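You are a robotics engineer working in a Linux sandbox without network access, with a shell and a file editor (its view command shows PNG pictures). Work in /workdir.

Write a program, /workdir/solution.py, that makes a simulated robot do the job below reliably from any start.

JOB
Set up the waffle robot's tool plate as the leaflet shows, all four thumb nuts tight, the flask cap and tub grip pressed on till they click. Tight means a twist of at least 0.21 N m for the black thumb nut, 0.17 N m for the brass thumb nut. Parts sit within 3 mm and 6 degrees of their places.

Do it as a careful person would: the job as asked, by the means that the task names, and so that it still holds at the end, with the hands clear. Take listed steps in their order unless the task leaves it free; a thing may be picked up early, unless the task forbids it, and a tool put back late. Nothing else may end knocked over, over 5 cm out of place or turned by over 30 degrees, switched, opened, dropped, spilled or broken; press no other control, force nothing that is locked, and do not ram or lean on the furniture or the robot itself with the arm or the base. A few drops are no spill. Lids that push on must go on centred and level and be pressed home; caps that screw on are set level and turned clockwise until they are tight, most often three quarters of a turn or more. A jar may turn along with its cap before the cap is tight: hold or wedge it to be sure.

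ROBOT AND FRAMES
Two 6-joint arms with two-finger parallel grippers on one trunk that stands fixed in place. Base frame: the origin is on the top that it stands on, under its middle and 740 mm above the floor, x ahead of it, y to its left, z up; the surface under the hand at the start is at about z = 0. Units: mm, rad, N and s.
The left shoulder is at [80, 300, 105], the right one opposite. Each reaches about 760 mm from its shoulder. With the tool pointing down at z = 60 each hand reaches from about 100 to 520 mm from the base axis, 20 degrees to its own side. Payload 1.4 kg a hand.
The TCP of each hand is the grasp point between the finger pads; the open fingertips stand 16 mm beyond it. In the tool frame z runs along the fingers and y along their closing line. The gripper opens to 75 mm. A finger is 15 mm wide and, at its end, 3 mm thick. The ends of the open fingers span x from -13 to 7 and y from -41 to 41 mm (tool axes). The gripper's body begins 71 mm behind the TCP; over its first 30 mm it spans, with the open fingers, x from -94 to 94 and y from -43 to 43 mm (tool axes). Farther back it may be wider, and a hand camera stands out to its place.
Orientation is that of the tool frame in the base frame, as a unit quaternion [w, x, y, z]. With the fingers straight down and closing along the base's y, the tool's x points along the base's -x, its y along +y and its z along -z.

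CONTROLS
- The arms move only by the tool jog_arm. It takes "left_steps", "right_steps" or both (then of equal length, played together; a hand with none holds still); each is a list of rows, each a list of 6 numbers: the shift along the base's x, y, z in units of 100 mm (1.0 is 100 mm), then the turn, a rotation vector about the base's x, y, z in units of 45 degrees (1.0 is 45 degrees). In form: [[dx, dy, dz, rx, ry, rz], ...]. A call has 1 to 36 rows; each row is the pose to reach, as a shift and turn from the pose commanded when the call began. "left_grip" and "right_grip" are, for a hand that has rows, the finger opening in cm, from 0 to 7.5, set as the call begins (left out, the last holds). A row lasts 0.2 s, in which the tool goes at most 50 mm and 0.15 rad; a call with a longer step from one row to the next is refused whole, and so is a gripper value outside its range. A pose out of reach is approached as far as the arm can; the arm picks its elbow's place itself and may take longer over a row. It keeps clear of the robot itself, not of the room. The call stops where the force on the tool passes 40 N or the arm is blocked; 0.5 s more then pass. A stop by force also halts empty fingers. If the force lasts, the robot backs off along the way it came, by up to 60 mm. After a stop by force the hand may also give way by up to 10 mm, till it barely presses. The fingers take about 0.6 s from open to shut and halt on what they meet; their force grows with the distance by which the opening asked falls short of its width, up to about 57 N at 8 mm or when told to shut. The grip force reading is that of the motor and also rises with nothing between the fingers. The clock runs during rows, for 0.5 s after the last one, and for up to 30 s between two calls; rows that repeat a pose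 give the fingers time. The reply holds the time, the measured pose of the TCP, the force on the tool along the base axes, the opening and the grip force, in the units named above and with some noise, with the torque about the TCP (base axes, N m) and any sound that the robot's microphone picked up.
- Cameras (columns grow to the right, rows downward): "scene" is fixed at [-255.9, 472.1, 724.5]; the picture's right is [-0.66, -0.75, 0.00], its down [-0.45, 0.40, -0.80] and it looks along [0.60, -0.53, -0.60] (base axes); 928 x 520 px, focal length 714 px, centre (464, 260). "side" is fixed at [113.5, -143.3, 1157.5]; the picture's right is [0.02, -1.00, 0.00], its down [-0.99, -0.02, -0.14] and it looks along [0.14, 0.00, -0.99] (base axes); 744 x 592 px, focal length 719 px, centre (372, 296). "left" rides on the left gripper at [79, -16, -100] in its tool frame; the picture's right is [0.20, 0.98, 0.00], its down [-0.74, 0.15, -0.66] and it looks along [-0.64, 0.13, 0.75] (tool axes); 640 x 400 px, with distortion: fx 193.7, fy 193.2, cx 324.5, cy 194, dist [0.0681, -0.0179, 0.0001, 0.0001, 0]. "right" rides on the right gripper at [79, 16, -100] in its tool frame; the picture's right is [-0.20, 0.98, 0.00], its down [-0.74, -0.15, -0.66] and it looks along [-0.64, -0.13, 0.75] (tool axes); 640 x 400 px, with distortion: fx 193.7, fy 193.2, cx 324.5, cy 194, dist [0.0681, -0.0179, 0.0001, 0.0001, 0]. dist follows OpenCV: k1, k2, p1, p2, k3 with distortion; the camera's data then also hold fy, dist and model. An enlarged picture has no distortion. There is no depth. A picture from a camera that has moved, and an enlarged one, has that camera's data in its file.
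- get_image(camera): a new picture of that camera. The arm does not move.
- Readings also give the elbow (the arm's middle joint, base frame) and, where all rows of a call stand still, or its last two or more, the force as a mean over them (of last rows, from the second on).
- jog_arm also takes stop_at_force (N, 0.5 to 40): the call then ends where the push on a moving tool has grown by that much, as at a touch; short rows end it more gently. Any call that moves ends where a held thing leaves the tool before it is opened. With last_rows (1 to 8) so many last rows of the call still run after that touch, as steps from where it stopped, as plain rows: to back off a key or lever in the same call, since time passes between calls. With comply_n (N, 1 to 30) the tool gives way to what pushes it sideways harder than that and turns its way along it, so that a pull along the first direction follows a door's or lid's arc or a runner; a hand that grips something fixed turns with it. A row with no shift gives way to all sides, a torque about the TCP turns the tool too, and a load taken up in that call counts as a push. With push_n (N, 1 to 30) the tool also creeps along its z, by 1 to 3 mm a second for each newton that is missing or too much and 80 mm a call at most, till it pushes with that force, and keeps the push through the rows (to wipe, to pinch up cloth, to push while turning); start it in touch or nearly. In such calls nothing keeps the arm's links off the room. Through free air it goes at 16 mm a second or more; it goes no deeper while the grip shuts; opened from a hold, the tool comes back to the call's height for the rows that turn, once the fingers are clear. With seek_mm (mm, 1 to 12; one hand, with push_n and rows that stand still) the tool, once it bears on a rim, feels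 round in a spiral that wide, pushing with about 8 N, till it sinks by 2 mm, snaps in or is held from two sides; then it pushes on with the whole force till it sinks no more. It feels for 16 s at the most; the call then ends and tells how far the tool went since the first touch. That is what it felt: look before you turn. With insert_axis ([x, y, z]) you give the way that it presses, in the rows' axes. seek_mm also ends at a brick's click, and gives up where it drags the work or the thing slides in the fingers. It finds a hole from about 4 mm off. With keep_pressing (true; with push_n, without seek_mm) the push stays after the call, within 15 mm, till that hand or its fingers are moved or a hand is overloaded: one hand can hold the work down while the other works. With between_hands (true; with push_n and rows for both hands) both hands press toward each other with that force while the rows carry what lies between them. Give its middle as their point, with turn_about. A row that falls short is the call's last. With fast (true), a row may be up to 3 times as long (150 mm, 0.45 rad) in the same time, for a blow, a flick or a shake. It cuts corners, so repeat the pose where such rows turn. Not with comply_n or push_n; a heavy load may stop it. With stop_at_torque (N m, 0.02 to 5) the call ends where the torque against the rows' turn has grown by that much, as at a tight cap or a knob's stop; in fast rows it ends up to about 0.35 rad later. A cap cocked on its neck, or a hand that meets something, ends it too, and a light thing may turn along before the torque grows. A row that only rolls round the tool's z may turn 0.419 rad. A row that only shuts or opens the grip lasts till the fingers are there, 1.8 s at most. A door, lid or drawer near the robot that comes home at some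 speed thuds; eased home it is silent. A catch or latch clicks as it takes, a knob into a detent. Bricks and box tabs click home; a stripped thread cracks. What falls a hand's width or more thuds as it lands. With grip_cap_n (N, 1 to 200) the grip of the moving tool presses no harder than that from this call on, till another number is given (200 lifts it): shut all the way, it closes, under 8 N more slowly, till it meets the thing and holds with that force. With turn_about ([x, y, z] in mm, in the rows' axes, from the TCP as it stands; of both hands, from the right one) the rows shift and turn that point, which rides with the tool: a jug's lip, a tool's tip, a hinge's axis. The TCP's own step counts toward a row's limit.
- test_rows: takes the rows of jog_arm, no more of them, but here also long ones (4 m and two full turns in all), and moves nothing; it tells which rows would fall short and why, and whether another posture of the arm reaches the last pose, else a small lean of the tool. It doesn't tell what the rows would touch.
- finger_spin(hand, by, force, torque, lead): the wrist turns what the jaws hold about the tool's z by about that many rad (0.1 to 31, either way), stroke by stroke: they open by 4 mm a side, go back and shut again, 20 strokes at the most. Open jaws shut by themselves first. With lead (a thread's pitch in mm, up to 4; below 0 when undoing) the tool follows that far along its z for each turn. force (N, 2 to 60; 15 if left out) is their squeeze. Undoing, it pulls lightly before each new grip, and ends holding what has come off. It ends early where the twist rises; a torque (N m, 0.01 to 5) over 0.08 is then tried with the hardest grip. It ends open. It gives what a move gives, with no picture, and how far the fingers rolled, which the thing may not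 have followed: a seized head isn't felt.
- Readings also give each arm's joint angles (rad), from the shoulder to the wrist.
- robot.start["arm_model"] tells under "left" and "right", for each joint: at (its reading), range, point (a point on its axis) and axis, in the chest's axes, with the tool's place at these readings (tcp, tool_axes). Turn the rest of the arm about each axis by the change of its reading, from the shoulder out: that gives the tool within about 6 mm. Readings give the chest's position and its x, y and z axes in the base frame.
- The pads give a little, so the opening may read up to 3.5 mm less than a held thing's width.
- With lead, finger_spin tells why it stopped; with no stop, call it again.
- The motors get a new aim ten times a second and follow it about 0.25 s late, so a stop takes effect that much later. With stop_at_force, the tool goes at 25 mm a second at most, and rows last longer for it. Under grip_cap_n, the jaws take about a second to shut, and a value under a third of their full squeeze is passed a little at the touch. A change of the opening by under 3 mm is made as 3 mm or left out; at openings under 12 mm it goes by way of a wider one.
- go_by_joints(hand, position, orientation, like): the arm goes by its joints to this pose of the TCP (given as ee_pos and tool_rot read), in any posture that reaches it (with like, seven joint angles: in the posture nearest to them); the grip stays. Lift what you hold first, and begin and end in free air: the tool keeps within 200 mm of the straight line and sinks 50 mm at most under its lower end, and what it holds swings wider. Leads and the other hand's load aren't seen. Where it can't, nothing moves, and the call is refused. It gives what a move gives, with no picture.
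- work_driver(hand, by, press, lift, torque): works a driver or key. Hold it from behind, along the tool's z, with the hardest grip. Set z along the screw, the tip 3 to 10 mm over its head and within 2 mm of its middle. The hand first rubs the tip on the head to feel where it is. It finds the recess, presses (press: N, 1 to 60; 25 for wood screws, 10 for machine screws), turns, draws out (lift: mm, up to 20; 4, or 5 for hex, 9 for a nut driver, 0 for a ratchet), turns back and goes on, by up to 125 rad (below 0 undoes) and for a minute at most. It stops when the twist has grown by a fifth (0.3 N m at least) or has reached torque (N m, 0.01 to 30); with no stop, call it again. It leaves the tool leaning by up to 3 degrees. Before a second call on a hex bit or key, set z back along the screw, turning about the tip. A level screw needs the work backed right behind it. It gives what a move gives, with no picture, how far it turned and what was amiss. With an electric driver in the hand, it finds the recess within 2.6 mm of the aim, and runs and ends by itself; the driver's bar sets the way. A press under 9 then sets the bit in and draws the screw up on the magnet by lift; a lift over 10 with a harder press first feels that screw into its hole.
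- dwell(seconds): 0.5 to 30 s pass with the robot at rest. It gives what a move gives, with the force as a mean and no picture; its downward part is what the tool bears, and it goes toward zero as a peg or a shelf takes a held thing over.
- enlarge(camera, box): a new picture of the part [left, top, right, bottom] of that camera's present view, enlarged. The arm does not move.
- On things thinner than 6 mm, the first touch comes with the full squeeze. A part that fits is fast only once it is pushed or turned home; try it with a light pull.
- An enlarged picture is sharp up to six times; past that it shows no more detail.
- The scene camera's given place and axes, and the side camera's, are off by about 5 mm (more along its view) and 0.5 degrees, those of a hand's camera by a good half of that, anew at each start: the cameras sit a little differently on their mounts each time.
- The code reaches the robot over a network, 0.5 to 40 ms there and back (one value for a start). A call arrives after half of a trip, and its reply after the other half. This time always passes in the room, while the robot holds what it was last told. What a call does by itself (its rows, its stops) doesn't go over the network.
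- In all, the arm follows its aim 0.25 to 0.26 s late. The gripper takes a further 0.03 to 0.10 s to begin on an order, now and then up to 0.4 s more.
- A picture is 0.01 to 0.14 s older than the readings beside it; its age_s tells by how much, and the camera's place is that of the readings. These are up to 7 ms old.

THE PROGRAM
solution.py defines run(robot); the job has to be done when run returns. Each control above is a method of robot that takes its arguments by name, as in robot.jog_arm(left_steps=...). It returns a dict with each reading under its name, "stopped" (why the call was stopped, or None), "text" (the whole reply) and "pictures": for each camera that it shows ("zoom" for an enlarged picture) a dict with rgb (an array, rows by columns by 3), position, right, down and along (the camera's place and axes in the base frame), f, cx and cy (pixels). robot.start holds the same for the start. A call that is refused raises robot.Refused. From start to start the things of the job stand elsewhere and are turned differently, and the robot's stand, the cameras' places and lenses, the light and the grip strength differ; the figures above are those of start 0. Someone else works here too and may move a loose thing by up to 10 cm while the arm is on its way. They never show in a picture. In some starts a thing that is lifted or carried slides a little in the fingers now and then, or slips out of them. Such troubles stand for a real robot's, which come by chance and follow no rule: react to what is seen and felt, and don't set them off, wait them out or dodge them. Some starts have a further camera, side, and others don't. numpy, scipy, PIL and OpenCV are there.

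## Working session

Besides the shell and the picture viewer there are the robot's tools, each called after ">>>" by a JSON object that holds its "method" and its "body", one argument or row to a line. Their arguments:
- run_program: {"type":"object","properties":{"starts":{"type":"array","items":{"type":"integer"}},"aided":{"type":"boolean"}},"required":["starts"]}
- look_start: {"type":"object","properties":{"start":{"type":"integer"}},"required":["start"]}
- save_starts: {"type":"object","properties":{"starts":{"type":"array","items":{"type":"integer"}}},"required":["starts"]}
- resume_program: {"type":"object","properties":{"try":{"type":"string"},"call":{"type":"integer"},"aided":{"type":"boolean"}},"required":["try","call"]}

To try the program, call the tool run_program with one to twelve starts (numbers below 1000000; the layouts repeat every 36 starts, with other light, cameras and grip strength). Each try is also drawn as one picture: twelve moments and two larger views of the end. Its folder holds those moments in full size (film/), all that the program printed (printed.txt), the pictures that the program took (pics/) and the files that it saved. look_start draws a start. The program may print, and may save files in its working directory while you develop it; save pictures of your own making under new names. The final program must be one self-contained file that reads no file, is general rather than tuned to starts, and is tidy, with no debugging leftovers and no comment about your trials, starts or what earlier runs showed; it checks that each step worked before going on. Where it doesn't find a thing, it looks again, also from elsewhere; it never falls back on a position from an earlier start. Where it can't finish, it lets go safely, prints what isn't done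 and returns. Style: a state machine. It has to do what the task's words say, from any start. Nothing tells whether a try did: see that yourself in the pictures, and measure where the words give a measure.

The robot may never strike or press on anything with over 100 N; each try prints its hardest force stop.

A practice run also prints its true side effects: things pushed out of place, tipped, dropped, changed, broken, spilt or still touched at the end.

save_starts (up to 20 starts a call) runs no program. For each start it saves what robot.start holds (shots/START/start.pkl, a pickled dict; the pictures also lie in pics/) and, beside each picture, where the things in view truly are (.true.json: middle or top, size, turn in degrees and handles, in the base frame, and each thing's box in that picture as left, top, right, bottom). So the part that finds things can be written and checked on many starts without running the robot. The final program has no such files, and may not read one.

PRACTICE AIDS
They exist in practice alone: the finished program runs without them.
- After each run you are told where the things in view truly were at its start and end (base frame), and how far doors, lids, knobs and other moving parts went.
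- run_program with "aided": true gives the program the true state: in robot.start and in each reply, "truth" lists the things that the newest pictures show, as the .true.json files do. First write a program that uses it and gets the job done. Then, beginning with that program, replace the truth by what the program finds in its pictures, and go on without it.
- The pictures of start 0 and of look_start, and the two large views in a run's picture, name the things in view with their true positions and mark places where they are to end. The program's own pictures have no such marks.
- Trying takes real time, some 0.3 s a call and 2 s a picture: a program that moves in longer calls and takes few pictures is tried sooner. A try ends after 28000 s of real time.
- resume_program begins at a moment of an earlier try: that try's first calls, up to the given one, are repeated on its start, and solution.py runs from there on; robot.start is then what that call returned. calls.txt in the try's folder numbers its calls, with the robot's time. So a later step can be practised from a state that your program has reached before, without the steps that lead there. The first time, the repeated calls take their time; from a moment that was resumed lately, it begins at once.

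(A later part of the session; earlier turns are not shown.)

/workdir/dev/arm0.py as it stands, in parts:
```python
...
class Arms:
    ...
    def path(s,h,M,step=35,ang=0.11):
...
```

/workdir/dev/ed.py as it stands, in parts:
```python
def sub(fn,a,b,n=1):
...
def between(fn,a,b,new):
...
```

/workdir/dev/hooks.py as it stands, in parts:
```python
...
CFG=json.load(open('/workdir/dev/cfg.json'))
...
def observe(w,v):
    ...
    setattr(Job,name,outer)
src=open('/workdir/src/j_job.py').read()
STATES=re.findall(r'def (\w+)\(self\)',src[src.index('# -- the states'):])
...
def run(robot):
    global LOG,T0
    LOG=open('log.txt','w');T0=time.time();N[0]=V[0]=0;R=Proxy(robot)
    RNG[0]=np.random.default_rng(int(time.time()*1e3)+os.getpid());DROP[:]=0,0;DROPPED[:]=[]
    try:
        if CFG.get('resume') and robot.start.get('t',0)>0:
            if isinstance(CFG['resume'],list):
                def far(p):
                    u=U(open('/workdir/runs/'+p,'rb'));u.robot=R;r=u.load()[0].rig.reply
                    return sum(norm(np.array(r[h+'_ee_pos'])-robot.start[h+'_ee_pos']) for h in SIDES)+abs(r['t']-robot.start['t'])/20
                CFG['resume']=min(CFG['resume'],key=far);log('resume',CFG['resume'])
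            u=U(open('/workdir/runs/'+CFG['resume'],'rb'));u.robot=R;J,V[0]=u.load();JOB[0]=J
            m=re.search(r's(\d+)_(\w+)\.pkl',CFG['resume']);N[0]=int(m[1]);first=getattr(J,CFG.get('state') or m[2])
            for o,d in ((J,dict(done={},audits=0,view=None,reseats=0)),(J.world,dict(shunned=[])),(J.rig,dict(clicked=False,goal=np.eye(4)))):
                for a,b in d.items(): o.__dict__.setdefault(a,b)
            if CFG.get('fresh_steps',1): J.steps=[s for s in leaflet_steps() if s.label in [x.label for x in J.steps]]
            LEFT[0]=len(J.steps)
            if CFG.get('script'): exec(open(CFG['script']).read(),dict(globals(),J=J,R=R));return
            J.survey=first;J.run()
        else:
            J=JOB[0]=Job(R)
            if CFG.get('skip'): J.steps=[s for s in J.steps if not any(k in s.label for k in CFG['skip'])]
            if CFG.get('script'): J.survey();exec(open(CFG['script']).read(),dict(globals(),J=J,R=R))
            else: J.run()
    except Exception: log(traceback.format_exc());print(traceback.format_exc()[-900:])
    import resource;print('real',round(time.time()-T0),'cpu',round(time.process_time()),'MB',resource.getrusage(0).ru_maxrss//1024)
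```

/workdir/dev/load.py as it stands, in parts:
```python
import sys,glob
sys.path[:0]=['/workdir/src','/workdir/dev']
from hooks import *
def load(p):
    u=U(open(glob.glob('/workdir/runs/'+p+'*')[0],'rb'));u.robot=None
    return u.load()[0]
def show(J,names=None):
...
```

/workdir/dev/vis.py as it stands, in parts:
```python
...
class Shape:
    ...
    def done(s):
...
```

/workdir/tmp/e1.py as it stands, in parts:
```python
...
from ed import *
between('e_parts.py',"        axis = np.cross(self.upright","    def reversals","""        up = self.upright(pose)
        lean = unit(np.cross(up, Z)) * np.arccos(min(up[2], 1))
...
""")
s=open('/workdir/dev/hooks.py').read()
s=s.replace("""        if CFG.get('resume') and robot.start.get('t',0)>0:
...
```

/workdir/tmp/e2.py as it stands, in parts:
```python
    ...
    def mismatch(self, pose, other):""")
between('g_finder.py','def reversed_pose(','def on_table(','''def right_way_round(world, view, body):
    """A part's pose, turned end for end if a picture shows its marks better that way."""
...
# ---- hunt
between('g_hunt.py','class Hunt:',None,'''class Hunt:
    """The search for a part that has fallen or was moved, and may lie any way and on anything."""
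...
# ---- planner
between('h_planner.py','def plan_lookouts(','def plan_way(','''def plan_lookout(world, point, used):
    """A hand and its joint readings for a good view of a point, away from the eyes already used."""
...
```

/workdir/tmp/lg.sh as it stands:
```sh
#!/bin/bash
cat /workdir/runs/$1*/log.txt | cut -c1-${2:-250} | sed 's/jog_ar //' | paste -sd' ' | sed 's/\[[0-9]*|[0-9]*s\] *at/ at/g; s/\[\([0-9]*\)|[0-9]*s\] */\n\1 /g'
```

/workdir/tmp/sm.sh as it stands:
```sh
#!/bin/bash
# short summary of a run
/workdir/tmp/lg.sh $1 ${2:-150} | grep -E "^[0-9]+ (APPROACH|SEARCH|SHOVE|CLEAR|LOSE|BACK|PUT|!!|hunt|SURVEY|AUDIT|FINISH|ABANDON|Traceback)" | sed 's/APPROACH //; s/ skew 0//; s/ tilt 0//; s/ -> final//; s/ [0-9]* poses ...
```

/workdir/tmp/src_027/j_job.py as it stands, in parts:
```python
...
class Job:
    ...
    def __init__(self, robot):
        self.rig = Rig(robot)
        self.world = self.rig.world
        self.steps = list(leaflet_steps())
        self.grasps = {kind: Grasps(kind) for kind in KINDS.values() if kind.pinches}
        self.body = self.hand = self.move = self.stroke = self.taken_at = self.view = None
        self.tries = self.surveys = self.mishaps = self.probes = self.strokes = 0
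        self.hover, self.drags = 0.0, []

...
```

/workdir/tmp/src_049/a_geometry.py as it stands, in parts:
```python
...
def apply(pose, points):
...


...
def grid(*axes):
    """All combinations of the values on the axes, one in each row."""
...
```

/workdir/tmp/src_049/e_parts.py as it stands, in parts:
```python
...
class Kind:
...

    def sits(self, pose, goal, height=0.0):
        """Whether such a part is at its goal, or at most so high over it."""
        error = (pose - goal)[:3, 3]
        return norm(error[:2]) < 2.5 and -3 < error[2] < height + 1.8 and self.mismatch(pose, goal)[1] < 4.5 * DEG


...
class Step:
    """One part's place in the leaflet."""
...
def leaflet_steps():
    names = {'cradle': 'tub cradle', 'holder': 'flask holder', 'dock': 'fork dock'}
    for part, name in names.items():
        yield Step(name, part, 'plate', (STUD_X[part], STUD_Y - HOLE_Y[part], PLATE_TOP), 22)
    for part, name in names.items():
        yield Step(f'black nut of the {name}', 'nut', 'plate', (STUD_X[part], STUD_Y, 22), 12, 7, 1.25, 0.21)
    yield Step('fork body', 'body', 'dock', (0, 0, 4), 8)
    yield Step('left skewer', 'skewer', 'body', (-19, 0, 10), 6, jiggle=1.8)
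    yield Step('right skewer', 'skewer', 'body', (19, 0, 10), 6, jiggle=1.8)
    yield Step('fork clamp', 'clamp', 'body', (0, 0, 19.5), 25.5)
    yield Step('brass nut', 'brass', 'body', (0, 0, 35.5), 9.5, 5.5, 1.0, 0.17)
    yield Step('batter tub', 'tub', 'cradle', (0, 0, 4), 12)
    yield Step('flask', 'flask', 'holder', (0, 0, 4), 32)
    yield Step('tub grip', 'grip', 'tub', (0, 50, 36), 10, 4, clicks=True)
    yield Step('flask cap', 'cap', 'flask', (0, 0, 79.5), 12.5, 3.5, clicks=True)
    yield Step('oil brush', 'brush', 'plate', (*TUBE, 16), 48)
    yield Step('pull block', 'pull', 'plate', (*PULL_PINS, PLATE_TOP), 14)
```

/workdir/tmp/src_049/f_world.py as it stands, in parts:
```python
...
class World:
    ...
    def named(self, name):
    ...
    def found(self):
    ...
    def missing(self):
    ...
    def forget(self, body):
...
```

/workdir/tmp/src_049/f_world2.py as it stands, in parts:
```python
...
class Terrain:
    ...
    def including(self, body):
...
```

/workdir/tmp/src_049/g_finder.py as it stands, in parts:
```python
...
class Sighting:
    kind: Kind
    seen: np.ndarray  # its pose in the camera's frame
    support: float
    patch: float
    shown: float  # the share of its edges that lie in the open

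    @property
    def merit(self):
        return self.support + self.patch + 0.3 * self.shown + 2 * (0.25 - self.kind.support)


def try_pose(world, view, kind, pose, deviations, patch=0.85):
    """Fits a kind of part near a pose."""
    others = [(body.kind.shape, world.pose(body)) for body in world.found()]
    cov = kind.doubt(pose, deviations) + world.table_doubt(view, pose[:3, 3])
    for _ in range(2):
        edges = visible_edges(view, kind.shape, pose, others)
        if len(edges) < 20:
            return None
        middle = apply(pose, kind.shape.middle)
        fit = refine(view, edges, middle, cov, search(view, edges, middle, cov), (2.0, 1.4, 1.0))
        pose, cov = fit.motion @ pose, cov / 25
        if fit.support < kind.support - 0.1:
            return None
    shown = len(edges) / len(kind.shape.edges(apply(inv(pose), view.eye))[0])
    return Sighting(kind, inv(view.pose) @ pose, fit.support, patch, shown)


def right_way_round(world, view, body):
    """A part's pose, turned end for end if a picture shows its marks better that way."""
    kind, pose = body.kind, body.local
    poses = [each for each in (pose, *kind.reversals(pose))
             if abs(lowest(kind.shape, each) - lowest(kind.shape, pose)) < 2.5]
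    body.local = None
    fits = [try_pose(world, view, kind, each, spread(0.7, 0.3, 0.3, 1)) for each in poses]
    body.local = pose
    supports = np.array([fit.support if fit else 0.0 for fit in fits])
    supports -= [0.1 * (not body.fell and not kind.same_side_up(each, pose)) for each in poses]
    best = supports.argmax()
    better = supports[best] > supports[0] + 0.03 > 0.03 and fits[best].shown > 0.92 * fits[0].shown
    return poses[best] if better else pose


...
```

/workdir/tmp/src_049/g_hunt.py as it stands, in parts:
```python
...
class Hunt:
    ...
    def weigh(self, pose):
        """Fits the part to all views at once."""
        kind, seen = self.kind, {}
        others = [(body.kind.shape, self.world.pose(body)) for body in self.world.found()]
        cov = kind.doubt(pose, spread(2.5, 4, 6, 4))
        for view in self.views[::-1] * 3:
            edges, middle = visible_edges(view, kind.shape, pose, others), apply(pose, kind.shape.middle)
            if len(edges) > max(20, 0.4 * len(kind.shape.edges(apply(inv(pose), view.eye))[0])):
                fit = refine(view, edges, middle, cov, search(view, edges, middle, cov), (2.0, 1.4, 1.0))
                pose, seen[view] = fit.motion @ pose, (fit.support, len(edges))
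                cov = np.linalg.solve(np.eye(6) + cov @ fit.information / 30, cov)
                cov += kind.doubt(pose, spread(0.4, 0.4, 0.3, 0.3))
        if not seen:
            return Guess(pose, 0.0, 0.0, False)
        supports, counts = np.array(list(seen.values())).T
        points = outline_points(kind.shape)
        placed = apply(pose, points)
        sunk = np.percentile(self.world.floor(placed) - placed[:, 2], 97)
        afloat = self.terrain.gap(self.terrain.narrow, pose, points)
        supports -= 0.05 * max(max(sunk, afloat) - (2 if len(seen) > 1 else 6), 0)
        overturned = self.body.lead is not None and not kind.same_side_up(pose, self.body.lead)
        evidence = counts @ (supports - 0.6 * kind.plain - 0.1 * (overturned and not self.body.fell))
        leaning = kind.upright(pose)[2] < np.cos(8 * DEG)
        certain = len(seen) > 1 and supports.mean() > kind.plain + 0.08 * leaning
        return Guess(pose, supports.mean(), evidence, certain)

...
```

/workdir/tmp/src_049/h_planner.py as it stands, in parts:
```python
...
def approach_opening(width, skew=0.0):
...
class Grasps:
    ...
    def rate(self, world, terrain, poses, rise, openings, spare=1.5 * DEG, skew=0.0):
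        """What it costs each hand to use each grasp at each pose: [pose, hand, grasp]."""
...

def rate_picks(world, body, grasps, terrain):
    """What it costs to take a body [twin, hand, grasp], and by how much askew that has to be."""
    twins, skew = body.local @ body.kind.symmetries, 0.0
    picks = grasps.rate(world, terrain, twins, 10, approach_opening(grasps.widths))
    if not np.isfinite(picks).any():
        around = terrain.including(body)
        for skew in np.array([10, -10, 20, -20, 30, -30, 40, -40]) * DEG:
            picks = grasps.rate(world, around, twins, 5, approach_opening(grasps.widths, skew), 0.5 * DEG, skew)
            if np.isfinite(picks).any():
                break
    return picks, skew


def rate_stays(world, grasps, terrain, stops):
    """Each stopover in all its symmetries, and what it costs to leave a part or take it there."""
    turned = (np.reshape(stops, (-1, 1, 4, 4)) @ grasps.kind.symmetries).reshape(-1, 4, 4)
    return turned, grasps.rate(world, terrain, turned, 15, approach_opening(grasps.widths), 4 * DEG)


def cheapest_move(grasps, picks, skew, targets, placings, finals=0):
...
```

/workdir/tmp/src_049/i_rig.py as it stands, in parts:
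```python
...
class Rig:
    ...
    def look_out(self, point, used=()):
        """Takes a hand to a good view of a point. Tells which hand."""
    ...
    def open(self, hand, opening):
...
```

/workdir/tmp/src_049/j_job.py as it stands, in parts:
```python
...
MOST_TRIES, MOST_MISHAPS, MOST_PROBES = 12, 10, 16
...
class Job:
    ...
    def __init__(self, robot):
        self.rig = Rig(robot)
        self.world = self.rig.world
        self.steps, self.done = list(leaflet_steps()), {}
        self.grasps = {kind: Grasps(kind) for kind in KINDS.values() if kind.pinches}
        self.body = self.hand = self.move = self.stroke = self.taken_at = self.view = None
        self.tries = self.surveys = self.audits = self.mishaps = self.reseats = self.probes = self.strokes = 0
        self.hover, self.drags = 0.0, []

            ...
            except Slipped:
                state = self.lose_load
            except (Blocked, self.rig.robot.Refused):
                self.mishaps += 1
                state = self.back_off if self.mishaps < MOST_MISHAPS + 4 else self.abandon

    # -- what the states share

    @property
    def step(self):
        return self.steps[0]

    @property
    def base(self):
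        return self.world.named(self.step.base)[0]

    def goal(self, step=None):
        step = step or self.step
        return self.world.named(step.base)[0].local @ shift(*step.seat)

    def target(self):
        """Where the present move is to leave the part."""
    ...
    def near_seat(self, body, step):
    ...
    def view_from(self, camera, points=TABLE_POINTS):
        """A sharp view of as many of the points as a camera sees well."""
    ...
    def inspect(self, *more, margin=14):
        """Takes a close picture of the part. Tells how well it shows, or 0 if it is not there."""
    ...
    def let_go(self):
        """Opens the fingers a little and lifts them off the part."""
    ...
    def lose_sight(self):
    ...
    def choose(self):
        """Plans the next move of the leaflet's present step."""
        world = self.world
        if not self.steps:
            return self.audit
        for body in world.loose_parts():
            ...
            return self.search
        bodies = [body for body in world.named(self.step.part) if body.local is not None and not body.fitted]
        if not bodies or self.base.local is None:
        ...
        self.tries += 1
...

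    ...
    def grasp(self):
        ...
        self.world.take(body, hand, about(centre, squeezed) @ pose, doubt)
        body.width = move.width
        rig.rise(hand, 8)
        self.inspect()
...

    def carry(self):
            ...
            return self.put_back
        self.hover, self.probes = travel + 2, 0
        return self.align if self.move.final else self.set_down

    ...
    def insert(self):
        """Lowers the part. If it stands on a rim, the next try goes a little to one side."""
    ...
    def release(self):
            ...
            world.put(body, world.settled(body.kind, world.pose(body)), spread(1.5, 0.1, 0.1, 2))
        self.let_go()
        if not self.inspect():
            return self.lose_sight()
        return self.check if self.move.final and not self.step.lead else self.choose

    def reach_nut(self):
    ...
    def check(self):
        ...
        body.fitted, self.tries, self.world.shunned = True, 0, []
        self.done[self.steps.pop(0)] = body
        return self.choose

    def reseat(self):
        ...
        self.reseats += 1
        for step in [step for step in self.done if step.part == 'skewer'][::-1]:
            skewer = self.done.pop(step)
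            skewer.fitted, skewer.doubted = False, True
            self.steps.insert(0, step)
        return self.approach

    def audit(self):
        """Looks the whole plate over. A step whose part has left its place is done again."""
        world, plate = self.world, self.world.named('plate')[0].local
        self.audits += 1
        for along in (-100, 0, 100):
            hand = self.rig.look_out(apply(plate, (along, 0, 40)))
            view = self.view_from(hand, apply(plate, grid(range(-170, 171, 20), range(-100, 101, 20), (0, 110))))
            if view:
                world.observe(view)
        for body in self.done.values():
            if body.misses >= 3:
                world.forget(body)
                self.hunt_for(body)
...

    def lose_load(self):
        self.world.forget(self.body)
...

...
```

```bash
cd /workdir; cat > tmp/e.py <<'EOF'
import sys;sys.path.insert(0,'/workdir/dev')
from ed import *
sub('g_finder.py',"""    shown: float  # the share of its edges that lie in the open

""","""    shown: float  # the share of its edges that lie in the open
    evidence: float

""")
sub('g_finder.py',"return Sighting(kind, inv(view.pose) @ pose, fit.support, patch, shown)",
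 "return Sighting(kind, inv(view.pose) @ pose, fit.support, patch, shown,\n                    kind.evidence(len(edges), fit.support))")
sub('g_finder.py',"""    better = supports[best] > supports[0] + 0.03 > 0.03 and fits[best].shown > 0.92 * fits[0].shown
    return poses[best] if better else pose
""","""    better = (supports[best] > supports[0] + 0.03 > 0.03 and fits[best].shown > 0.92 * fits[0].shown
              and fits[best].evidence > fits[0].evidence)
    return poses[best] if better else pose
""")
sub('e_parts.py','''    def sits(self''','''    def evidence(self, edges, support):
        """How much it speaks for such a part if this share of so many edges is seen."""
        return edges * (support - 0.6 * self.plain)

    def sits(self''')
sub('g_hunt.py',"evidence = counts @ (supports - 0.6 * kind.plain - 0.1 * (overturned and not self.body.fell))",
 "evidence = kind.evidence(counts, supports - 0.1 * (overturned and not self.body.fell)).sum()")
between('h_planner.py','def rate_picks','def rate_stays','''def rate_picks(world, body, grasps, terrain):
    """What it costs to take a body [twin, hand, grasp], and by how much askew that has to be."""
    twins = body.local @ body.kind.symmetries
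    picks = grasps.rate(world, terrain, twins, 10, approach_opening(grasps.widths))
    if np.isfinite(picks).any():
        return picks, 0.0
    around = terrain.including(body)
    for skew in np.array([10, -10, 20, -20, 30, -30, 40, -40]) * DEG:
        wide = approach_opening(grasps.widths, skew)
        picks = grasps.rate(world, around, twins, 5, wide, 0.5 * DEG, skew)
        for closing in np.linspace(wide, grasps.widths, 5)[1:-1]:
            if np.isfinite(picks).any():
                picks = np.maximum(picks, grasps.rate(world, terrain, twins, 5, closing, 0.5 * DEG, skew))
        if np.isfinite(picks).any():
            break
    return picks, skew


''')
sub('j_job.py',"""        self.let_go()
        if not self.inspect():
            return self.lose_sight()
""","""        self.let_go()
        body.fell |= self.probes > MOST_PROBES
        if not self.inspect() or body.fell:
            return self.lose_sight()
""")
sub('j_job.py',"self.hover, self.probes = travel + 2, 0","self.hover = travel + 2")
sub('j_job.py',"        body.width = move.width\n","        body.width, self.probes = move.width, 0\n")
EOF
python3 tmp/e.py
cat > tmp/miss.py <<'EOF'
import sys,glob;sys.path.insert(0,'/workdir/dev')
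from load import *
import collections
for run in sorted(glob.glob('/workdir/runs/04[2-9]_start*')):
    out=collections.Counter()
    for p in sorted(glob.glob(run+'/s*_choose.pkl')):
        try: J=load(p[len('/workdir/runs/'):])
        except Exception as e: continue
        for b in J.world.found():
            if (b.fitted or b.kind.fixed) and b.misses>=2: out[b.kind.name]=max(out[b.kind.name],b.misses)
    print(run.split('/')[-1],dict(out))
EOF
python3 tmp/miss.py | head -70
```

```text
042_start37 {}
042_start50 {}
043_start38 {}
043_start39 {}
043_start40 {}
043_start41 {}
043_start42 {}
043_start43 {}
043_start44 {}
044_start44 {}
045_start38 {}
045_start40 {}
045_start42 {}
045_start43 {}
045_start45 {}
045_start46 {}
046_start43 {}
047_start46 {}
048_start38 {}
049_start36 {}
049_start47 {}
049_start48 {}
049_start51 {}
049_start52 {}
049_start53 {}
049_start54 {}
049_start55 {}
```

```bash
cd /workdir; tmp/lg.sh 049_start52 170 | awk '$1>=555' | grep -vE "^[0-9]+ [lr] " | head -50; ls runs/049_start52/*.pkl | tail -12
```

```text
555 view 144 left cradle 0.98 plate 0.94 holder 0.96 dock 0.82 clamp 0.93 body 0.90 nut 0.88 nut 0.95 cap 0.92 skewer 0.92 skewer 0.87 grip 0.96 tub 0.81 nut 0.8 
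555 hunt brass 34 poses -> [338.2 -69.2 12.0][3 -3 -0] 0.96 68 True 3s 
555 CHOOSE brass nut try 1 missing [] 
558 APPROACH brass right w24 tilt 1 skew -40 at [338 -70 12] -> [255 69 0] 
561 view 145 right holder 0.99 clamp 0.96 dock 0.92 body 0.96 cradle 0.99 plate 0.98 skewer 0.90 skewer 0.93 brass 0.92 
563 view 146 right brass 0.92 holder 0.99 clamp 0.77 skewer 0.95 dock 0.78 
565 view 147 right brass 0.95 holder 0.99 clamp 0.76 skewer 0.93 dock 0.76 
565 GRASP  
570 view 148 right holder 0.89 clamp 1.00 brass 0.83 
570 held err [79.5 -120.3 19.3][4.3 -1.0 42.3] slide [-1.8 -0.0 -1.9][0.7 -0.2 -3.2] 
570 CARRY  
572 view 149 right brass 0.87 
572 held err [-1.6 -4.1 12.3][-0.9 -0.4 0.4] slide [-2.0 -0.1 -1.9][0.8 -0.7 -3.2] 
572 SET_DOWN  
574 RELEASE [0.4 0.3 2.3][-0.1 -0.4 0.0] 
577 view 150 right brass 0.91 
577 CHOOSE brass nut try 2 missing [] 
579 APPROACH brass right w24 tilt 0 skew 0 at [258 69 0] -> final 
582 view 151 right dock 0.70 plate 0.81 nut 0.67 clamp 0.41 brass 0.95 
584 view 152 right brass 0.87 
586 view 153 right brass 0.92 
586 GRASP  
593 view 154 right brass 0.95 
593 held err [-39.2 96.9 -43.2][0.3 -0.7 10.9] slide [-0.3 0.0 1.3][-0.1 0.2 0.0] 
593 CARRY  
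595 view 155 right clamp 0.61 dock 0.48 body 0.28 nut 0.68 plate 0.53 brass 0.95 
595 held err [1.2 1.3 21.4][0.3 0.2 -0.2] slide [-0.3 0.0 1.3][0.0 0.1 0.2] 
595 PUT_BACK  
598 RELEASE [258.3 70.0 0.2][-0.1 -0.3 -79.7] 
601 view 156 right brass 0.91 
601 CHOOSE brass nut try 3 missing [] 
603 APPROACH brass right w24 tilt 0 skew 0 at [258 70 0] -> final 
606 view 157 right plate 0.93 dock 0.88 nut 0.83 brass 0.97 
608 view 158 right brass 0.93 
610 view 159 right brass 0.93 
610 GRASP  
615 view 160 right brass 0.87 
615 held err [-40.7 93.3 -45.0][-0.7 -0.3 -154.6] slide [1.0 -0.0 0.4][0.1 0.1 -0.1] 
615 CARRY  
617 view 161 right dock 0.73 clamp 0.74 body 0.57 nut 0.66 skewer 0.23 plate 0.81 brass 0.91 
617 held err [-2.1 0.6 22.5][-0.2 0.6 -0.1] slide [1.0 0.0 0.4][0.0 0.4 -0.0] 
617 ALIGN  
619 view 162 right clamp 0.78 dock 0.80 skewer 0.19 body 0.66 nut 0.60 plate 1.00 brass 0.95 
619 held err [-0.6 -1.6 11.4][-0.5 0.2 0.3] slide [1.1 0.0 0.3][0.0 0.6 -0.1] 
621 view 163 right clamp 0.77 skewer 0.15 body 0.61 dock 0.75 nut 0.45 plate 1.00 brass 0.95 
621 held err [0.2 -0.8 10.9][-0.3 0.1 0.1] slide [1.1 0.0 0.3][0.0 0.6 -0.1] 
621 INSERT [0.2 -0.8 10.9][-0.3 0.1 0.1] 
622 ALIGN  
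624 view 164 right clamp 0.79 skewer 0.15 dock 0.73 body 0.62 plate 1.00 nut 0.47 brass 0.95 
624 held err [0.2 -0.6 11.8][-0.4 -0.3 -0.2] slide [1.2 0.0 0.3][0.0 0.7 -0.1] 
runs/049_start52/s0738_search.pkl
runs/049_start52/s0753_choose.pkl
runs/049_start52/s0763_search.pkl
runs/049_start52/s0777_choose.pkl
runs/049_start52/s0787_search.pkl
runs/049_start52/s0802_choose.pkl
runs/049_start52/s0891_put_back.pkl
runs/049_start52/s0897_choose.pkl
runs/049_start52/s1016_put_back.pkl
runs/049_start52/s1022_choose.pkl
runs/049_start52/s1112_put_back.pkl
runs/049_start52/s1118_choose.pkl
```

```bash
cd /workdir; cat > tmp/e.py <<'EOF'
import sys;sys.path.insert(0,'/workdir/dev')
from ed import *
sub('e_parts.py',"""    yield Step('pull block', 'pull', 'plate', (*PULL_PINS, PLATE_TOP), 14)
""","""    yield Step('pull block', 'pull', 'plate', (*PULL_PINS, PLATE_TOP), 14)


STEPS = list(leaflet_steps())
""")
sub('j_job.py',"        self.steps, self.done = list(leaflet_steps()), {}\n","        self.done, self.audited = {}, False\n")
sub('j_job.py',"self.tries = self.surveys = self.audits = self.mishaps","self.tries = self.surveys = self.mishaps")
sub('j_job.py',"""    @property
    def step(self):""","""    @property
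    def steps(self):
        return [step for step in STEPS if step not in self.done]

    @property
    def step(self):""")
between('j_job.py','''        """Plans the next move of the leaflet's present step."""''',"        bodies = [body for body in world.named(self.step.part)",
'''        """Plans the next move of the leaflet's first step that is not done, or is done no longer."""
        world = self.world
        for body in world.found():
            if body.misses >= 2 + body.fitted and not body.kind.fixed:
                world.forget(body)
        if any(body.lead is not None for body in world.missing()):
            return self.search
        for step, body in list(self.done.items()):
            body.fitted = self.near_seat(body, step)
            if not body.fitted:
                del self.done[step]
        if not self.steps:
            return self.finish if self.audited else self.audit
''')
sub('j_job.py',"self.done[self.steps.pop(0)] = body","self.done[self.step] = body")
sub('j_job.py',"""        for step in [step for step in self.done if step.part == 'skewer'][::-1]:
            skewer = self.done.pop(step)
            skewer.fitted, skewer.doubted = False, True
            self.steps.insert(0, step)
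""","""        for step in [step for step in self.done if step.part == 'skewer']:
            skewer = self.done.pop(step)
            skewer.fitted, skewer.doubted = False, True
""")
between('j_job.py','    def audit(self)','    def lose_load','''    def audit(self):
        """Looks the whole plate over once more."""
        plate = self.world.named('plate')[0].local
        points = apply(plate, grid(range(-170, 171, 20), range(-100, 101, 20), (0, 110)))
        self.audited = True
        for along in (-100, 0, 100):
            view = self.view_from(self.rig.look_out(apply(plate, (along, 0, 40))), points)
            if view:
                self.world.observe(view)
        return self.choose

''')
s=open('/workdir/dev/hooks.py').read()
s=s.replace("""            for o,d in ((J,dict(done={},audits=0,view=None,reseats=0))""","""            for o,d in ((J,dict(done={},audited=False,view=None,reseats=0))""")
s=s.replace("""            if CFG.get('fresh_steps',1): J.steps=[s for s in leaflet_steps() if s.label in [x.label for x in J.steps]]
""","""            J.done={next(x for x in STEPS if x.label==s.label):b for s,b in J.done.items()}
""")
s=s.replace("""J.steps=[s for s in J.steps if not any(k in s.label for k in CFG['skip'])]""","""STEPS[:]=[s for s in STEPS if not any(k in s.label for k in CFG['skip'])]""")
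open('/workdir/dev/hooks.py','w').write(s)
s=open('/workdir/dev/load.py').read()
s=s.replace("    return u.load()[0]","    J=u.load()[0];J.done={next(x for x in STEPS if x.label==s.label):b for s,b in J.done.items()}\n    return J")
open('/workdir/dev/load.py','w').write(s)
EOF
python3 tmp/e.py; grep -n "steps" src/j_job.py; grep -n "'choose' and" -A3 dev/hooks.py; ls runs/049_start52/*.pkl | grep -E "s05[0-9][0-9]"
echo '{"keep":0,"resume":["049_start53/s1001_choose.pkl","049_start52/s0555_choose.pkl"],"steps":1}' > dev/cfg.json
```

```text
45:    def steps(self):
50:        return self.steps[0]
150:        if self.steps and body.kind.name == self.step.part and self.base.local is not None:
219:        if not self.steps:
432:        """Turns the nut in small steps with a firm grip until the twist is well over its mark."""
507:        still = {f'{hand}_steps': [[0] * 6] * 4 for hand in SIDES}
512:        print('Not done: ' + ', '.join(step.label for step in self.steps) if self.steps else 'The plate is set up.')
98:        if name=='choose' and J.steps:
99-            info='%s try %d missing %s'%(J.step.label,J.tries,[b.kind.name for b in J.world.missing()])
100-            if J.step.label==CFG.get('stop') or CFG.get('steps') and len(J.steps)<=LEFT[0]-CFG['steps']: log('STOP');return None
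101-        if name in('release','press','insert') and J.body.hand: info=tw(twist_between(J.target(),J.world.pose(J.body)))
runs/049_start52/s0521_choose.pkl
runs/049_start52/s0538_lose_load.pkl
runs/049_start52/s0540_search.pkl
runs/049_start52/s0555_choose.pkl
runs/049_start52/s0577_choose.pkl
runs/049_start52/s0595_put_back.pkl
```

>>> {"method": "resume_program", "body": {
  "try": "049_start53",
  "call": 1001
}}

```text
start 53: the program ran to its end; ended at 2700 s after 1283 calls; force stops 0; side effects: none; picture: runs/050_start53/film.png
truly, at the start (base frame, mm): fork dock middle [168.0, -33.0, 6.0], turned -60.0 degrees; flask holder middle [441.0, -28.0, 18.0], turned -76.0 degrees; tub cradle middle [184.0, -464.0, 8.0], turned -128.0 degrees; fork body middle [219.0, 134.0, 23.0], turned -13.0 degrees; fork skewer middle [319.0, 68.0, 6.0], turned -87.0 degrees; fork skewer middle [508.0, 91.0, 6.0], turned -101.0 degrees; fork clamp middle [291.0, 205.0, 8.0], turned -99.0 degrees; small flask middle [378.0, -612.0, 46.0], turned 19.0 degrees; small batter tub middle [253.0, -647.0, 23.0], turned -137.0 degrees; corded pull block middle [516.0, -652.0, 16.0], turned 138.0 degrees; oil brush middle [389.0, -441.0, 36.0], turned 115.0 degrees; black thumb nut middle [459.0, -162.0, 8.0], turned -140.0 degrees; black thumb nut middle [164.0, -174.0, 8.0], turned -19.0 degrees; black thumb nut middle [168.0, -313.0, 8.0], turned -115.0 degrees; brass thumb nut middle [548.0, 6.0, 8.0], turned -9.0 degrees; flask cap middle [453.0, -511.0, 9.0], turned -174.0 degrees
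truly, at the end (base frame, mm): fork dock middle [276.0, -125.0, 18.0], turned -90.0 degrees; flask holder middle [279.0, -215.0, 30.0], turned -90.0 degrees; tub cradle middle [315.0, -300.0, 20.0], turned -90.0 degrees; fork body middle [304.0, -125.0, 38.0], turned -89.0 degrees; fork skewer middle [348.0, -106.0, 32.0], turned -90.0 degrees; fork skewer middle [348.0, -144.0, 32.0], turned -90.0 degrees; fork clamp middle [304.0, -125.0, 43.0], turned -91.0 degrees; small flask middle [306.0, -214.0, 62.0], turned 105.0 degrees; small batter tub middle [342.0, -299.0, 39.0], turned -90.0 degrees; corded pull block middle [516.0, -652.0, 16.0], turned 138.0 degrees; oil brush middle [389.0, -441.0, 36.0], turned 115.0 degrees; black thumb nut middle [237.0, -125.0, 30.0], turned 44.0 degrees; black thumb nut middle [237.0, -215.0, 30.0], turned 9.0 degrees; black thumb nut middle [237.0, -300.0, 30.0], turned 140.0 degrees; brass thumb nut middle [304.0, -125.0, 59.0], turned -107.0 degrees; flask cap middle [467.0, -156.0, 14.0], turned 18.0 degrees
Not done: flask cap, oil brush, pull block
real 1753 cpu 297 MB 410
```

>>> {"method": "resume_program", "body": {
  "try": "049_start52",
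  "call": 555
}}

```text
start 52: the program ran to its end; ended at 925 s after 65 calls; force stops 0; side effects: none; picture: runs/051_start52/film.png
truly, at the start (base frame, mm): fork dock middle [295.0, 101.0, 6.0], turned 67.0 degrees; flask holder middle [453.0, 124.0, 18.0], turned -108.0 degrees; tub cradle middle [342.0, -372.0, 8.0], turned -103.0 degrees; fork body middle [568.0, 173.0, 23.0], turned -164.0 degrees; fork skewer middle [330.0, 256.0, 6.0], turned -19.0 degrees; fork skewer middle [127.0, 178.0, 6.0], turned -46.0 degrees; fork clamp middle [162.0, 20.0, 8.0], turned 105.0 degrees; small flask middle [433.0, -542.0, 46.0], turned -59.0 degrees; small batter tub middle [293.0, -582.0, 23.0], turned 133.0 degrees; corded pull block middle [528.0, -359.0, 16.0], turned -21.0 degrees; oil brush middle [557.0, -430.0, 36.0], turned -137.0 degrees; black thumb nut middle [517.0, -246.0, 8.0], turned -95.0 degrees; black thumb nut middle [76.0, 42.0, 8.0], turned -53.0 degrees; black thumb nut middle [504.0, -31.0, 8.0], turned -103.0 degrees; brass thumb nut middle [430.0, -121.0, 8.0], turned 129.0 degrees; flask cap middle [443.0, -289.0, 9.0], turned 108.0 degrees
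truly, at the end (base frame, mm): fork dock middle [276.0, -25.0, 18.0], turned -90.0 degrees; flask holder middle [279.0, -115.0, 30.0], turned -90.0 degrees; tub cradle middle [315.0, -200.0, 20.0], turned -90.0 degrees; fork body middle [304.0, -25.0, 38.0], turned 90.0 degrees; fork skewer middle [348.0, -6.0, 32.0], turned -90.0 degrees; fork skewer middle [348.0, -44.0, 32.0], turned -90.0 degrees; fork clamp middle [304.0, -25.0, 43.0], turned 90.0 degrees; small flask middle [433.0, -542.0, 46.0], turned -59.0 degrees; small batter tub middle [293.0, -582.0, 23.0], turned 133.0 degrees; corded pull block middle [528.0, -359.0, 16.0], turned -21.0 degrees; oil brush middle [557.0, -430.0, 36.0], turned -137.0 degrees; black thumb nut middle [237.0, -200.0, 30.0], turned 147.0 degrees; black thumb nut middle [237.0, -115.0, 30.0], turned 69.0 degrees; black thumb nut middle [237.0, -25.0, 30.0], turned -116.0 degrees; brass thumb nut middle [343.0, -70.0, 20.0], turned -120.0 degrees; flask cap middle [443.0, -289.0, 9.0], turned 108.0 degrees
Not done: brass nut, batter tub, flask, tub grip, flask cap, oil brush, pull block
real 160 cpu 57 MB 270
```

```bash
cd /workdir; tmp/sm.sh 050_start53 110 | head -60; echo; tmp/sm.sh 051_start52 110 | head -20
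```

```text
1003 cap right w29 tilt 40 at [478 -325 17] -> [466 -158 18] 
1024 cap right w29 tilt 49 at [467 -162 15] 
1230 PUT_BACK  
1237 SEARCH  
1244 hunt cap -> [461.0 -164.4 22.0][19 -125 -112] 0.81 23 False 2s 
1251 hunt cap -> [458.2 -145.5 16.3][89 16 16] 0.68 39 False 3s 
1257 hunt cap -> [458.6 -145.5 15.7][90 17 17] 0.70 71 False 5s 
1265 hunt cap -> [458.8 -145.5 15.4][89 17 17] 0.76 116 True 8s 
1267 cap right w29 tilt 50 at [459 -146 14] 
1357 PUT_BACK  
1363 SEARCH  
1370 hunt cap -> [454.6 -146.8 22.4][-21 116 -116] 0.75 20 False 2s 
1377 hunt cap -> [458.7 -145.4 16.5][89 16 16] 0.71 42 False 3s 
1383 hunt cap -> [459.1 -145.5 16.0][89 20 14] 0.70 72 False 5s 
1391 hunt cap -> [459.3 -145.5 15.6][89 20 14] 0.78 114 True 9s 
1393 cap right w29 tilt 50 at [460 -146 15] 
1478 PUT_BACK  
1485 SEARCH  
1492 hunt cap -> [463.0 -164.5 23.6][19 -124 -112] 0.76 20 False 3s 
1499 hunt cap -> [461.0 -145.5 16.7][89 16 16] 0.68 39 False 3s 
1505 hunt cap -> [461.4 -145.5 16.1][89 17 17] 0.70 73 False 6s 
1513 hunt cap -> [461.5 -145.5 15.9][90 17 17] 0.76 109 True 7s 
1515 cap right w29 tilt 50 at [462 -146 15] 
1601 PUT_BACK  
1607 SEARCH  
1614 hunt cap -> [461.3 -146.9 22.2][89 15 16] 0.80 23 False 3s 
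1621 hunt cap -> [465.6 -145.5 16.4][89 15 15] 0.71 42 False 3s 
1627 hunt cap -> [465.9 -145.6 15.9][89 18 14] 0.70 72 False 6s 
1635 hunt cap -> [466.1 -145.6 15.6][89 18 14] 0.77 111 True 8s 
1637 cap right w29 tilt 50 at [467 -146 15] 
1727 PUT_BACK  
1733 SEARCH  
1740 hunt cap -> [463.4 -146.2 22.8][-20 116 -117] 0.76 21 False 2s 
1747 hunt cap -> [467.9 -144.8 16.7][89 16 15] 0.72 42 False 5s 
1753 hunt cap -> [468.4 -144.7 16.1][-20 117 -116] 0.71 74 False 7s 
1761 hunt cap -> [468.6 -144.7 15.8][90 16 16] 0.76 109 True 11s 
1763 cap right w29 tilt 50 at [469 -145 15] 
1842 PUT_BACK  
1849 SEARCH  
1856 hunt cap -> [464.1 -148.3 22.4][89 15 15] 0.78 21 False 3s 
1863 hunt cap -> [468.8 -147.2 16.2][90 16 16] 0.85 56 True 5s 
1865 cap right w29 tilt 50 at [470 -147 15] 
1950 PUT_BACK  
1957 SEARCH  
1964 hunt cap -> [465.3 -148.2 22.8][-20 117 -117] 0.76 20 False 3s 
1971 hunt cap -> [470.1 -147.1 16.3][90 16 16] 0.86 57 True 5s 
1973 cap right w29 tilt 50 at [471 -147 15] 
2058 PUT_BACK  
2065 SEARCH  
2072 hunt cap -> [463.7 -149.4 23.1][-20 117 -117] 0.73 18 False 2s 
2079 hunt cap -> [468.9 -148.2 16.0][-21 118 -115] 0.85 56 True 4s 
2081 cap right w29 tilt 50 at [470 -148 15] 
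2162 PUT_BACK  
2169 SEARCH  
2176 hunt cap -> [470.1 -167.2 22.6][16 -126 -114] 0.83 25 False 2s 
2183 hunt cap -> [469.0 -148.3 15.9][90 16 15] 0.85 57 True 4s 
2185 cap right w29 tilt 50 at [470 -149 15] 
2262 PUT_BACK  
2269 SEARCH  
2276 hunt cap -> [463.7 -150.7 21.5][89 15 15] 0.82 25 False 1s 

555 CLEAR_WAY  
555 SHOVE  
555 SEARCH  
563 hunt brass -> [338.5 -68.5 9.4][2 1 12] 0.97 32 False 3s 
571 hunt brass -> [337.6 -69.8 11.9][-0 1 -0] 0.97 69 True 4s 
571 CLEAR_WAY  
571 SHOVE  
571 SEARCH  
579 hunt brass -> [338.2 -68.8 10.1][1 0 12] 0.97 32 False 3s 
587 hunt brass -> [337.5 -69.7 11.9][-0 1 0] 0.98 70 True 4s 
587 CLEAR_WAY  
587 SHOVE  
587 SEARCH  
595 hunt brass -> [338.7 -67.9 8.7][3 0 12] 0.98 33 False 2s 
603 hunt brass -> [337.5 -69.7 11.8][-0 1 0] 0.98 69 True 5s 
603 CLEAR_WAY  
603 SHOVE  
603 SEARCH  
611 hunt brass -> [338.0 -69.0 10.5][1 1 12] 0.97 32 False 3s 
619 hunt brass -> [337.5 -69.7 11.9][-0 1 0] 0.98 70 True 5s 
```

```bash
cd /workdir; tmp/lg.sh 050_start53 150 | grep -E "view|hunt|CHOOSE|APPR" | head -24
```

```text
1001 CHOOSE flask cap try 1 missing [] 
1003 APPROACH cap right w29 tilt 40 skew 0 at [478 -325 17] -> [466 -158 18] 
1006 view 271 right plate 0.99 grip 0.91 cradle 0.96 stand 1.00 cap 0.80 
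1008 view 272 right cap 0.81 
1010 view 273 right cap 0.91 stand 1.00 plate 1.00 
1015 view 274 right stand 0.99 plate 1.00 cap 0.80 
1017 view 275 right plate 1.00 cap 0.75 
1022 view 276 right cap 0.73 
1022 CHOOSE flask cap try 2 missing [] 
1024 APPROACH cap right w29 tilt 49 skew 0 at [467 -162 15] -> final 
1027 view 277 right cradle 0.93 plate 0.94 tub 0.87 stand 1.00 holder 1.00 cap 0.98 
1029 view 278 right cap 0.98 
1031 view 279 right cap 1.00 stand 0.99 pull 0.94 
1036 view 280 right brush 0.87 cap 1.00 
1038 view 281 right holder 0.99 cradle 0.96 cap 0.99 
1040 view 282 right holder 0.99 cradle 0.97 cap 1.00 
1051 view 283 right holder 0.99 cradle 0.95 cap 0.99 
1062 view 284 right holder 0.99 cradle 0.99 cap 0.99 
1073 view 285 right holder 1.00 cradle 0.98 cap 1.00 
1075 view 286 right holder 1.00 cradle 0.99 cap 1.00 
1077 view 287 right holder 1.00 cradle 0.99 cap 1.00 
1088 view 288 right holder 1.00 cradle 0.98 cap 0.99 
1091 view 289 right holder 0.98 cradle 0.99 cap 0.99 
1093 view 290 right holder 1.00 cradle 0.99 cap 1.00 
```

```bash
cd /workdir; grep -n "def cap_shape" -A22 src/c_shapes.py; grep -n "def nut_shape" -A18 src/c_shapes.py; grep -n "def flask_shape" -A22 src/c_shapes.py; sed -n 1,150p src/c_shapes.py; python3 tmp/m.py tmp/o.jpg 3 1 runs/050_start53/v27[3-9].jpg runs/050_start53/v28[0-1].jpg
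```

```text
255:def cap_shape():
256-    shape = Shape()
257-    shape.rod(0, 0, 29, 0, 17.5)
258-    shape.disc(0, 0, 22, 0, 'mouth')
259-    return shape
260-
261-
262-def flask_shape():
263-    shape = Shape()
264-    shape.balls.append((20, 24.2, 4, 41))
265-    shape.flank(0, 0, (10.5, 10.5), (46, 92))
266-    shape.disc(0, 0, 21, 92, 'clear')
267-    shape.solid(0, 0, 19, 19, 0, 91, 9.5)
268-    shape.hull([(r * np.cos(a), r * np.sin(a), z) for a in np.arange(8) * np.pi / 4
269-                for r, z in ((12, 0), (21, 9), (24, 20), (21, 31), (11, 41))])
270-    return shape
271-
272-
273-def tub_shape():
274-    shape = Shape(2.5)
275-    shape.block(0, 49, 50, 24, 0, 36, 2)
276-    shape.block(0, 50, 12, 12, 36, 44.6, 2)
277-    shape.ring(0, 50, 9, 9, 1, 46, 'mark')
246:def nut_shape(diameter, collar, bore):
247-    shape = Shape()
248-    shape.rod(0, 0, diameter, 5, 16)
249-    shape.rod(0, 0, collar, 0, 5, rings=('foot',))
250-    shape.disc(0, 0, bore, 16, 'rim')
251-    shape.disc(0, 0, bore, 0, 'mouth')
252-    return shape
253-
254-
255-def cap_shape():
256-    shape = Shape()
257-    shape.rod(0, 0, 29, 0, 17.5)
258-    shape.disc(0, 0, 22, 0, 'mouth')
259-    return shape
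260-
261-
262-def flask_shape():
263-    shape = Shape()
264-    shape.balls.append((20, 24.2, 4, 41))
262:def flask_shape():
263-    shape = Shape()
264-    shape.balls.append((20, 24.2, 4, 41))
265-    shape.flank(0, 0, (10.5, 10.5), (46, 92))
266-    shape.disc(0, 0, 21, 92, 'clear')
267-    shape.solid(0, 0, 19, 19, 0, 91, 9.5)
268-    shape.hull([(r * np.cos(a), r * np.sin(a), z) for a in np.arange(8) * np.pi / 4
269-                for r, z in ((12, 0), (21, 9), (24, 20), (21, 31), (11, 41))])
270-    return shape
271-
272-
273-def tub_shape():
274-    shape = Shape(2.5)
275-    shape.block(0, 49, 50, 24, 0, 36, 2)
276-    shape.block(0, 50, 12, 12, 36, 44.6, 2)
277-    shape.ring(0, 50, 9, 9, 1, 46, 'mark')
278-    shape.block(0, -12.2, 49.8, 97.2, 1.8, 43, 4, rings=('foot',), solid=False)
279-    shape.ring(0, -12.2, 45.5, 93.1, 3, 0.5, 'foot')
280-    shape.ring(0, -12.2, 45.6, 90.6, 2, 2.9, 'floor')
281-    rim, normals = rounded_outline(47, 94.9, 3.1, 3.0)
282-    shape.wire(rim + (0, -12, 45.3), np.cross(Z, normals), 1.0)
283-    shape.solid(0, -12, 45.5, 93.5, 0, 1.5, 4)
284-    shape.opaque = len(shape.solids)
from b_kinematics import *

# ------------------------------------------------------------------------------------ shapes

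CORNERS = ((1, 1), (1, -1), (-1, 1), (-1, -1))


def rounded_outline(width, length, radius, spacing):
    """Points and outward normals round a rectangle with rounded corners."""
    points, normals = [], []
    for quarter in range(4):
        normal = rot(Z * quarter * np.pi / 2) @ X
        tangent = np.cross(Z, normal)
        out, run = ((width / 2, length / 2 - radius), (length / 2, width / 2 - radius))[quarter % 2]
        for place in midpoints(max(2, round(2 * run / spacing)) if run > 0 else 0):
            points.append(normal * out + tangent * run * (2 * place - 1))
            normals.append(normal)
        for place in midpoints(max(round(radius * np.pi / 2 / spacing), 0 if run > 0 else 3)):
            normals.append(rot(Z * place * np.pi / 2) @ normal)
            points.append(normal * (out - radius) + tangent * run + radius * normals[-1])
    return np.array(points), np.array(normals)


def midpoints(count):
    return (np.arange(count) + 0.5) / max(count, 1)


class Shape:
    """A thing in its own frame: the edges that it shows and the convex solids that it fills."""

    def __init__(self, spacing=2.0):
        self.spacing = spacing
        self.creases = np.zeros((0, 13))  # point, tangent, both faces' normals, needs both faces
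        self.flanks = np.zeros((0, 7))  # centre, radius, slope, quadrant
        self.wires = np.zeros((0, 7))  # point on the axis, tangent, radius
        self.balls, self.solids = [], []
        self.opaque = None  # only so many of the solids hide its own edges
        self.planes = np.zeros((0, 16, 4))
        self.middle, self.radius = np.zeros(3), 0.0

    def ring(self, x, y, width, length, radius, z, kind, keep=None):
        """A level outline. Its kind tells from where it can be seen."""
        points, normals = rounded_outline(width, length, radius, self.spacing)
        points += (x, y, z)
        wall, face, hollow = {'top': (1, 1, 0), 'foot': (1, -1, 0), 'rim': (-1, 1, 0),
                              'mouth': (-1, -1, 0), 'floor': (-1, 1, 1), 'mark': (0, 1, 0),
                              'seam': (1, 0, 0), 'clear': (0, 0, 0)}[kind]
        ones = np.ones((len(points), 1))
        rows = np.c_[points, np.cross(Z, normals), normals * wall, ones * Z * face, ones * hollow]
        self.creases = np.r_[self.creases, rows[keep(*points.T[:2])] if keep else rows]

    def line(self, start, end):
        places = midpoints(max(2, round(norm(np.subtract(end, start)) / self.spacing)))[:, None]
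        along = np.subtract(end, start, dtype=float)
        rows = np.c_[start + places * along, places * 0 + unit(along), np.zeros((len(places), 7))]
        self.creases = np.r_[self.creases, rows]

    def flank(self, x, y, radii, heights, quadrant=(0, 0)):
        """An upright round wall, which shows an edge wherever the sight grazes it."""
        (r0, r1), (z0, z1) = radii, heights
        rows = [(x, y, z0 + (z1 - z0) * t, r0 + (r1 - r0) * t, (r1 - r0) / (z1 - z0), *quadrant)
                for t in midpoints(max(2, round((z1 - z0) / self.spacing)))]
        self.flanks = np.r_[self.flanks, rows]

    def wire(self, points, tangents, radius):
        """A thin round bar, which shows an edge on either side."""
        ones = np.ones((len(points), 1))
        self.wires = np.r_[self.wires, np.c_[points, ones * tangents, ones * radius]]

    def hull(self, corners):
        hull = ConvexHull(corners)
        planes = np.unique(hull.equations.round(4), axis=0)
        rows = max(len(planes), self.planes.shape[1])
        padded = [np.resize(each, (rows, 4)) for each in (*self.planes, planes)]
        self.planes = np.array(padded)
        self.solids.append(hull.points[hull.vertices])
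        corners = np.vstack(self.solids)
        self.middle = (corners.min(0) + corners.max(0)) / 2
        self.radius = norm(corners - self.middle).max()

    def solid(self, x, y, width, length, z0, z1, radius=0.0):
        angles = np.array([0, 30, 60, 90]) * DEG if radius > 3 else np.array([0, 90]) * DEG
        self.hull([(x + i * (width / 2 - radius * (1 - np.cos(a))),
                    y + j * (length / 2 - radius * (1 - np.sin(a))), z)
                   for i, j in CORNERS for a in angles for z in (z0, z1)])

    def block(self, x, y, width, length, z0, z1, radius=0.5, rings=('top', 'foot'), keep=None,
              corners=CORNERS, solid=True):
        for kind in rings:
            self.ring(x, y, width, length, radius, z1 if kind == 'top' else z0, kind, keep)
        for i, j in corners:
            self.flank(x + i * (width / 2 - radius), y + j * (length / 2 - radius),
                       (radius, radius), (z0, z1), (i, j))
        if solid:
            self.solid(x, y, width, length, z0, z1, radius)

    def disc(self, x, y, diameter, z, kind):
        self.ring(x, y, diameter, diameter, diameter / 2, z, kind)

    def rod(self, x, y, diameter, z0, z1, rings=('top', 'foot')):
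        self.block(x, y, diameter, diameter, z0, z1, diameter / 2, rings, corners=())
        self.flank(x, y, (diameter / 2, diameter / 2), (z0, z1))

    def pin(self, x, y, diameter, z0, z1, chamfer):
        tip = diameter - 2 * chamfer
        self.rod(x, y, diameter, z0, z1 - chamfer, rings=('foot',))
        self.block(x, y, tip, tip, z0, z1, tip / 2, rings=('top',), corners=())

    def tray(self, width, length, height, wall, floor):
        self.block(0, 0, width, length, 0, height, 4, solid=False)
        self.ring(0, 0, width - 2 * wall, length - 2 * wall, 0.3, height, 'rim')
        self.ring(0, 0, width - 2 * wall, length - 2 * wall, 0.3, floor, 'floor')
        self.walls(0, width, length, height, wall, floor)

    def walls(self, y, width, length, height, wall, floor):
        self.solid(0, y, width, length, 0, floor, 4)
        for side in (1, -1):
            self.solid(side * (width - wall) / 2, y, wall, length - 5, 0, height)
            self.solid(0, y + side * (length - wall) / 2, width - 5, wall, 0, height)

    def edges(self, eye):
        """The points and tangents of the edges that an eye sees."""
        creases = self.creases
        sight = unit(eye - creases[:, :3])
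        facing = np.c_[(sight * creases[:, 6:9]).sum(1), (sight * creases[:, 9:12]).sum(1)]
        shown = np.where(creases[:, 12] > 0, facing.min(1) > 0.08,
                         (facing.max(1) > 0.05) | ~creases[:, 6:12].any(1))
        found = [creases[shown, :6], *self._grazed_flanks(eye)]
        across = unit(np.cross(self.wires[:, 3:6], eye - self.wires[:, :3])) * self.wires[:, 6:]
        found += [np.c_[self.wires[:, :3] + side * across, self.wires[:, 3:6]] for side in (1, -1)]
        for height, radius, low, high in self.balls:
            sight = eye - height * Z
            near = radius / norm(sight)
            first = unit(np.cross(sight, (0.01, 0.02, 1)))
            angles = 2 * np.pi * midpoints(64)[:, None]
            out = first * np.cos(angles) + np.cross(unit(sight), first) * np.sin(angles)
            points = height * Z + radius * (unit(sight) * near + out * np.sqrt(1 - near ** 2))
            rows = np.c_[points, np.cross(unit(sight), out)]
            found.append(rows[(points[:, 2] > low) & (points[:, 2] < high)])
        found = np.vstack(found)
        found = found[~self.hides(found[:, :3], eye, -0.3, self.opaque)]
        return found[:, :3], found[:, 3:]

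    def _grazed_flanks(self, eye):
        flanks = self.flanks
        sight = eye - flanks[:, :3]
        cosine = (flanks[:, 3] + flanks[:, 4] * sight[:, 2]) / (norm(sight[:, :2]) + 1e-6)
        for side in (1, -1):
            angle = np.arctan2(sight[:, 1], sight[:, 0]) + side * np.arccos(np.clip(cosine, -1, 1))
            out = np.c_[np.cos(angle), np.sin(angle), 0 * angle]
```

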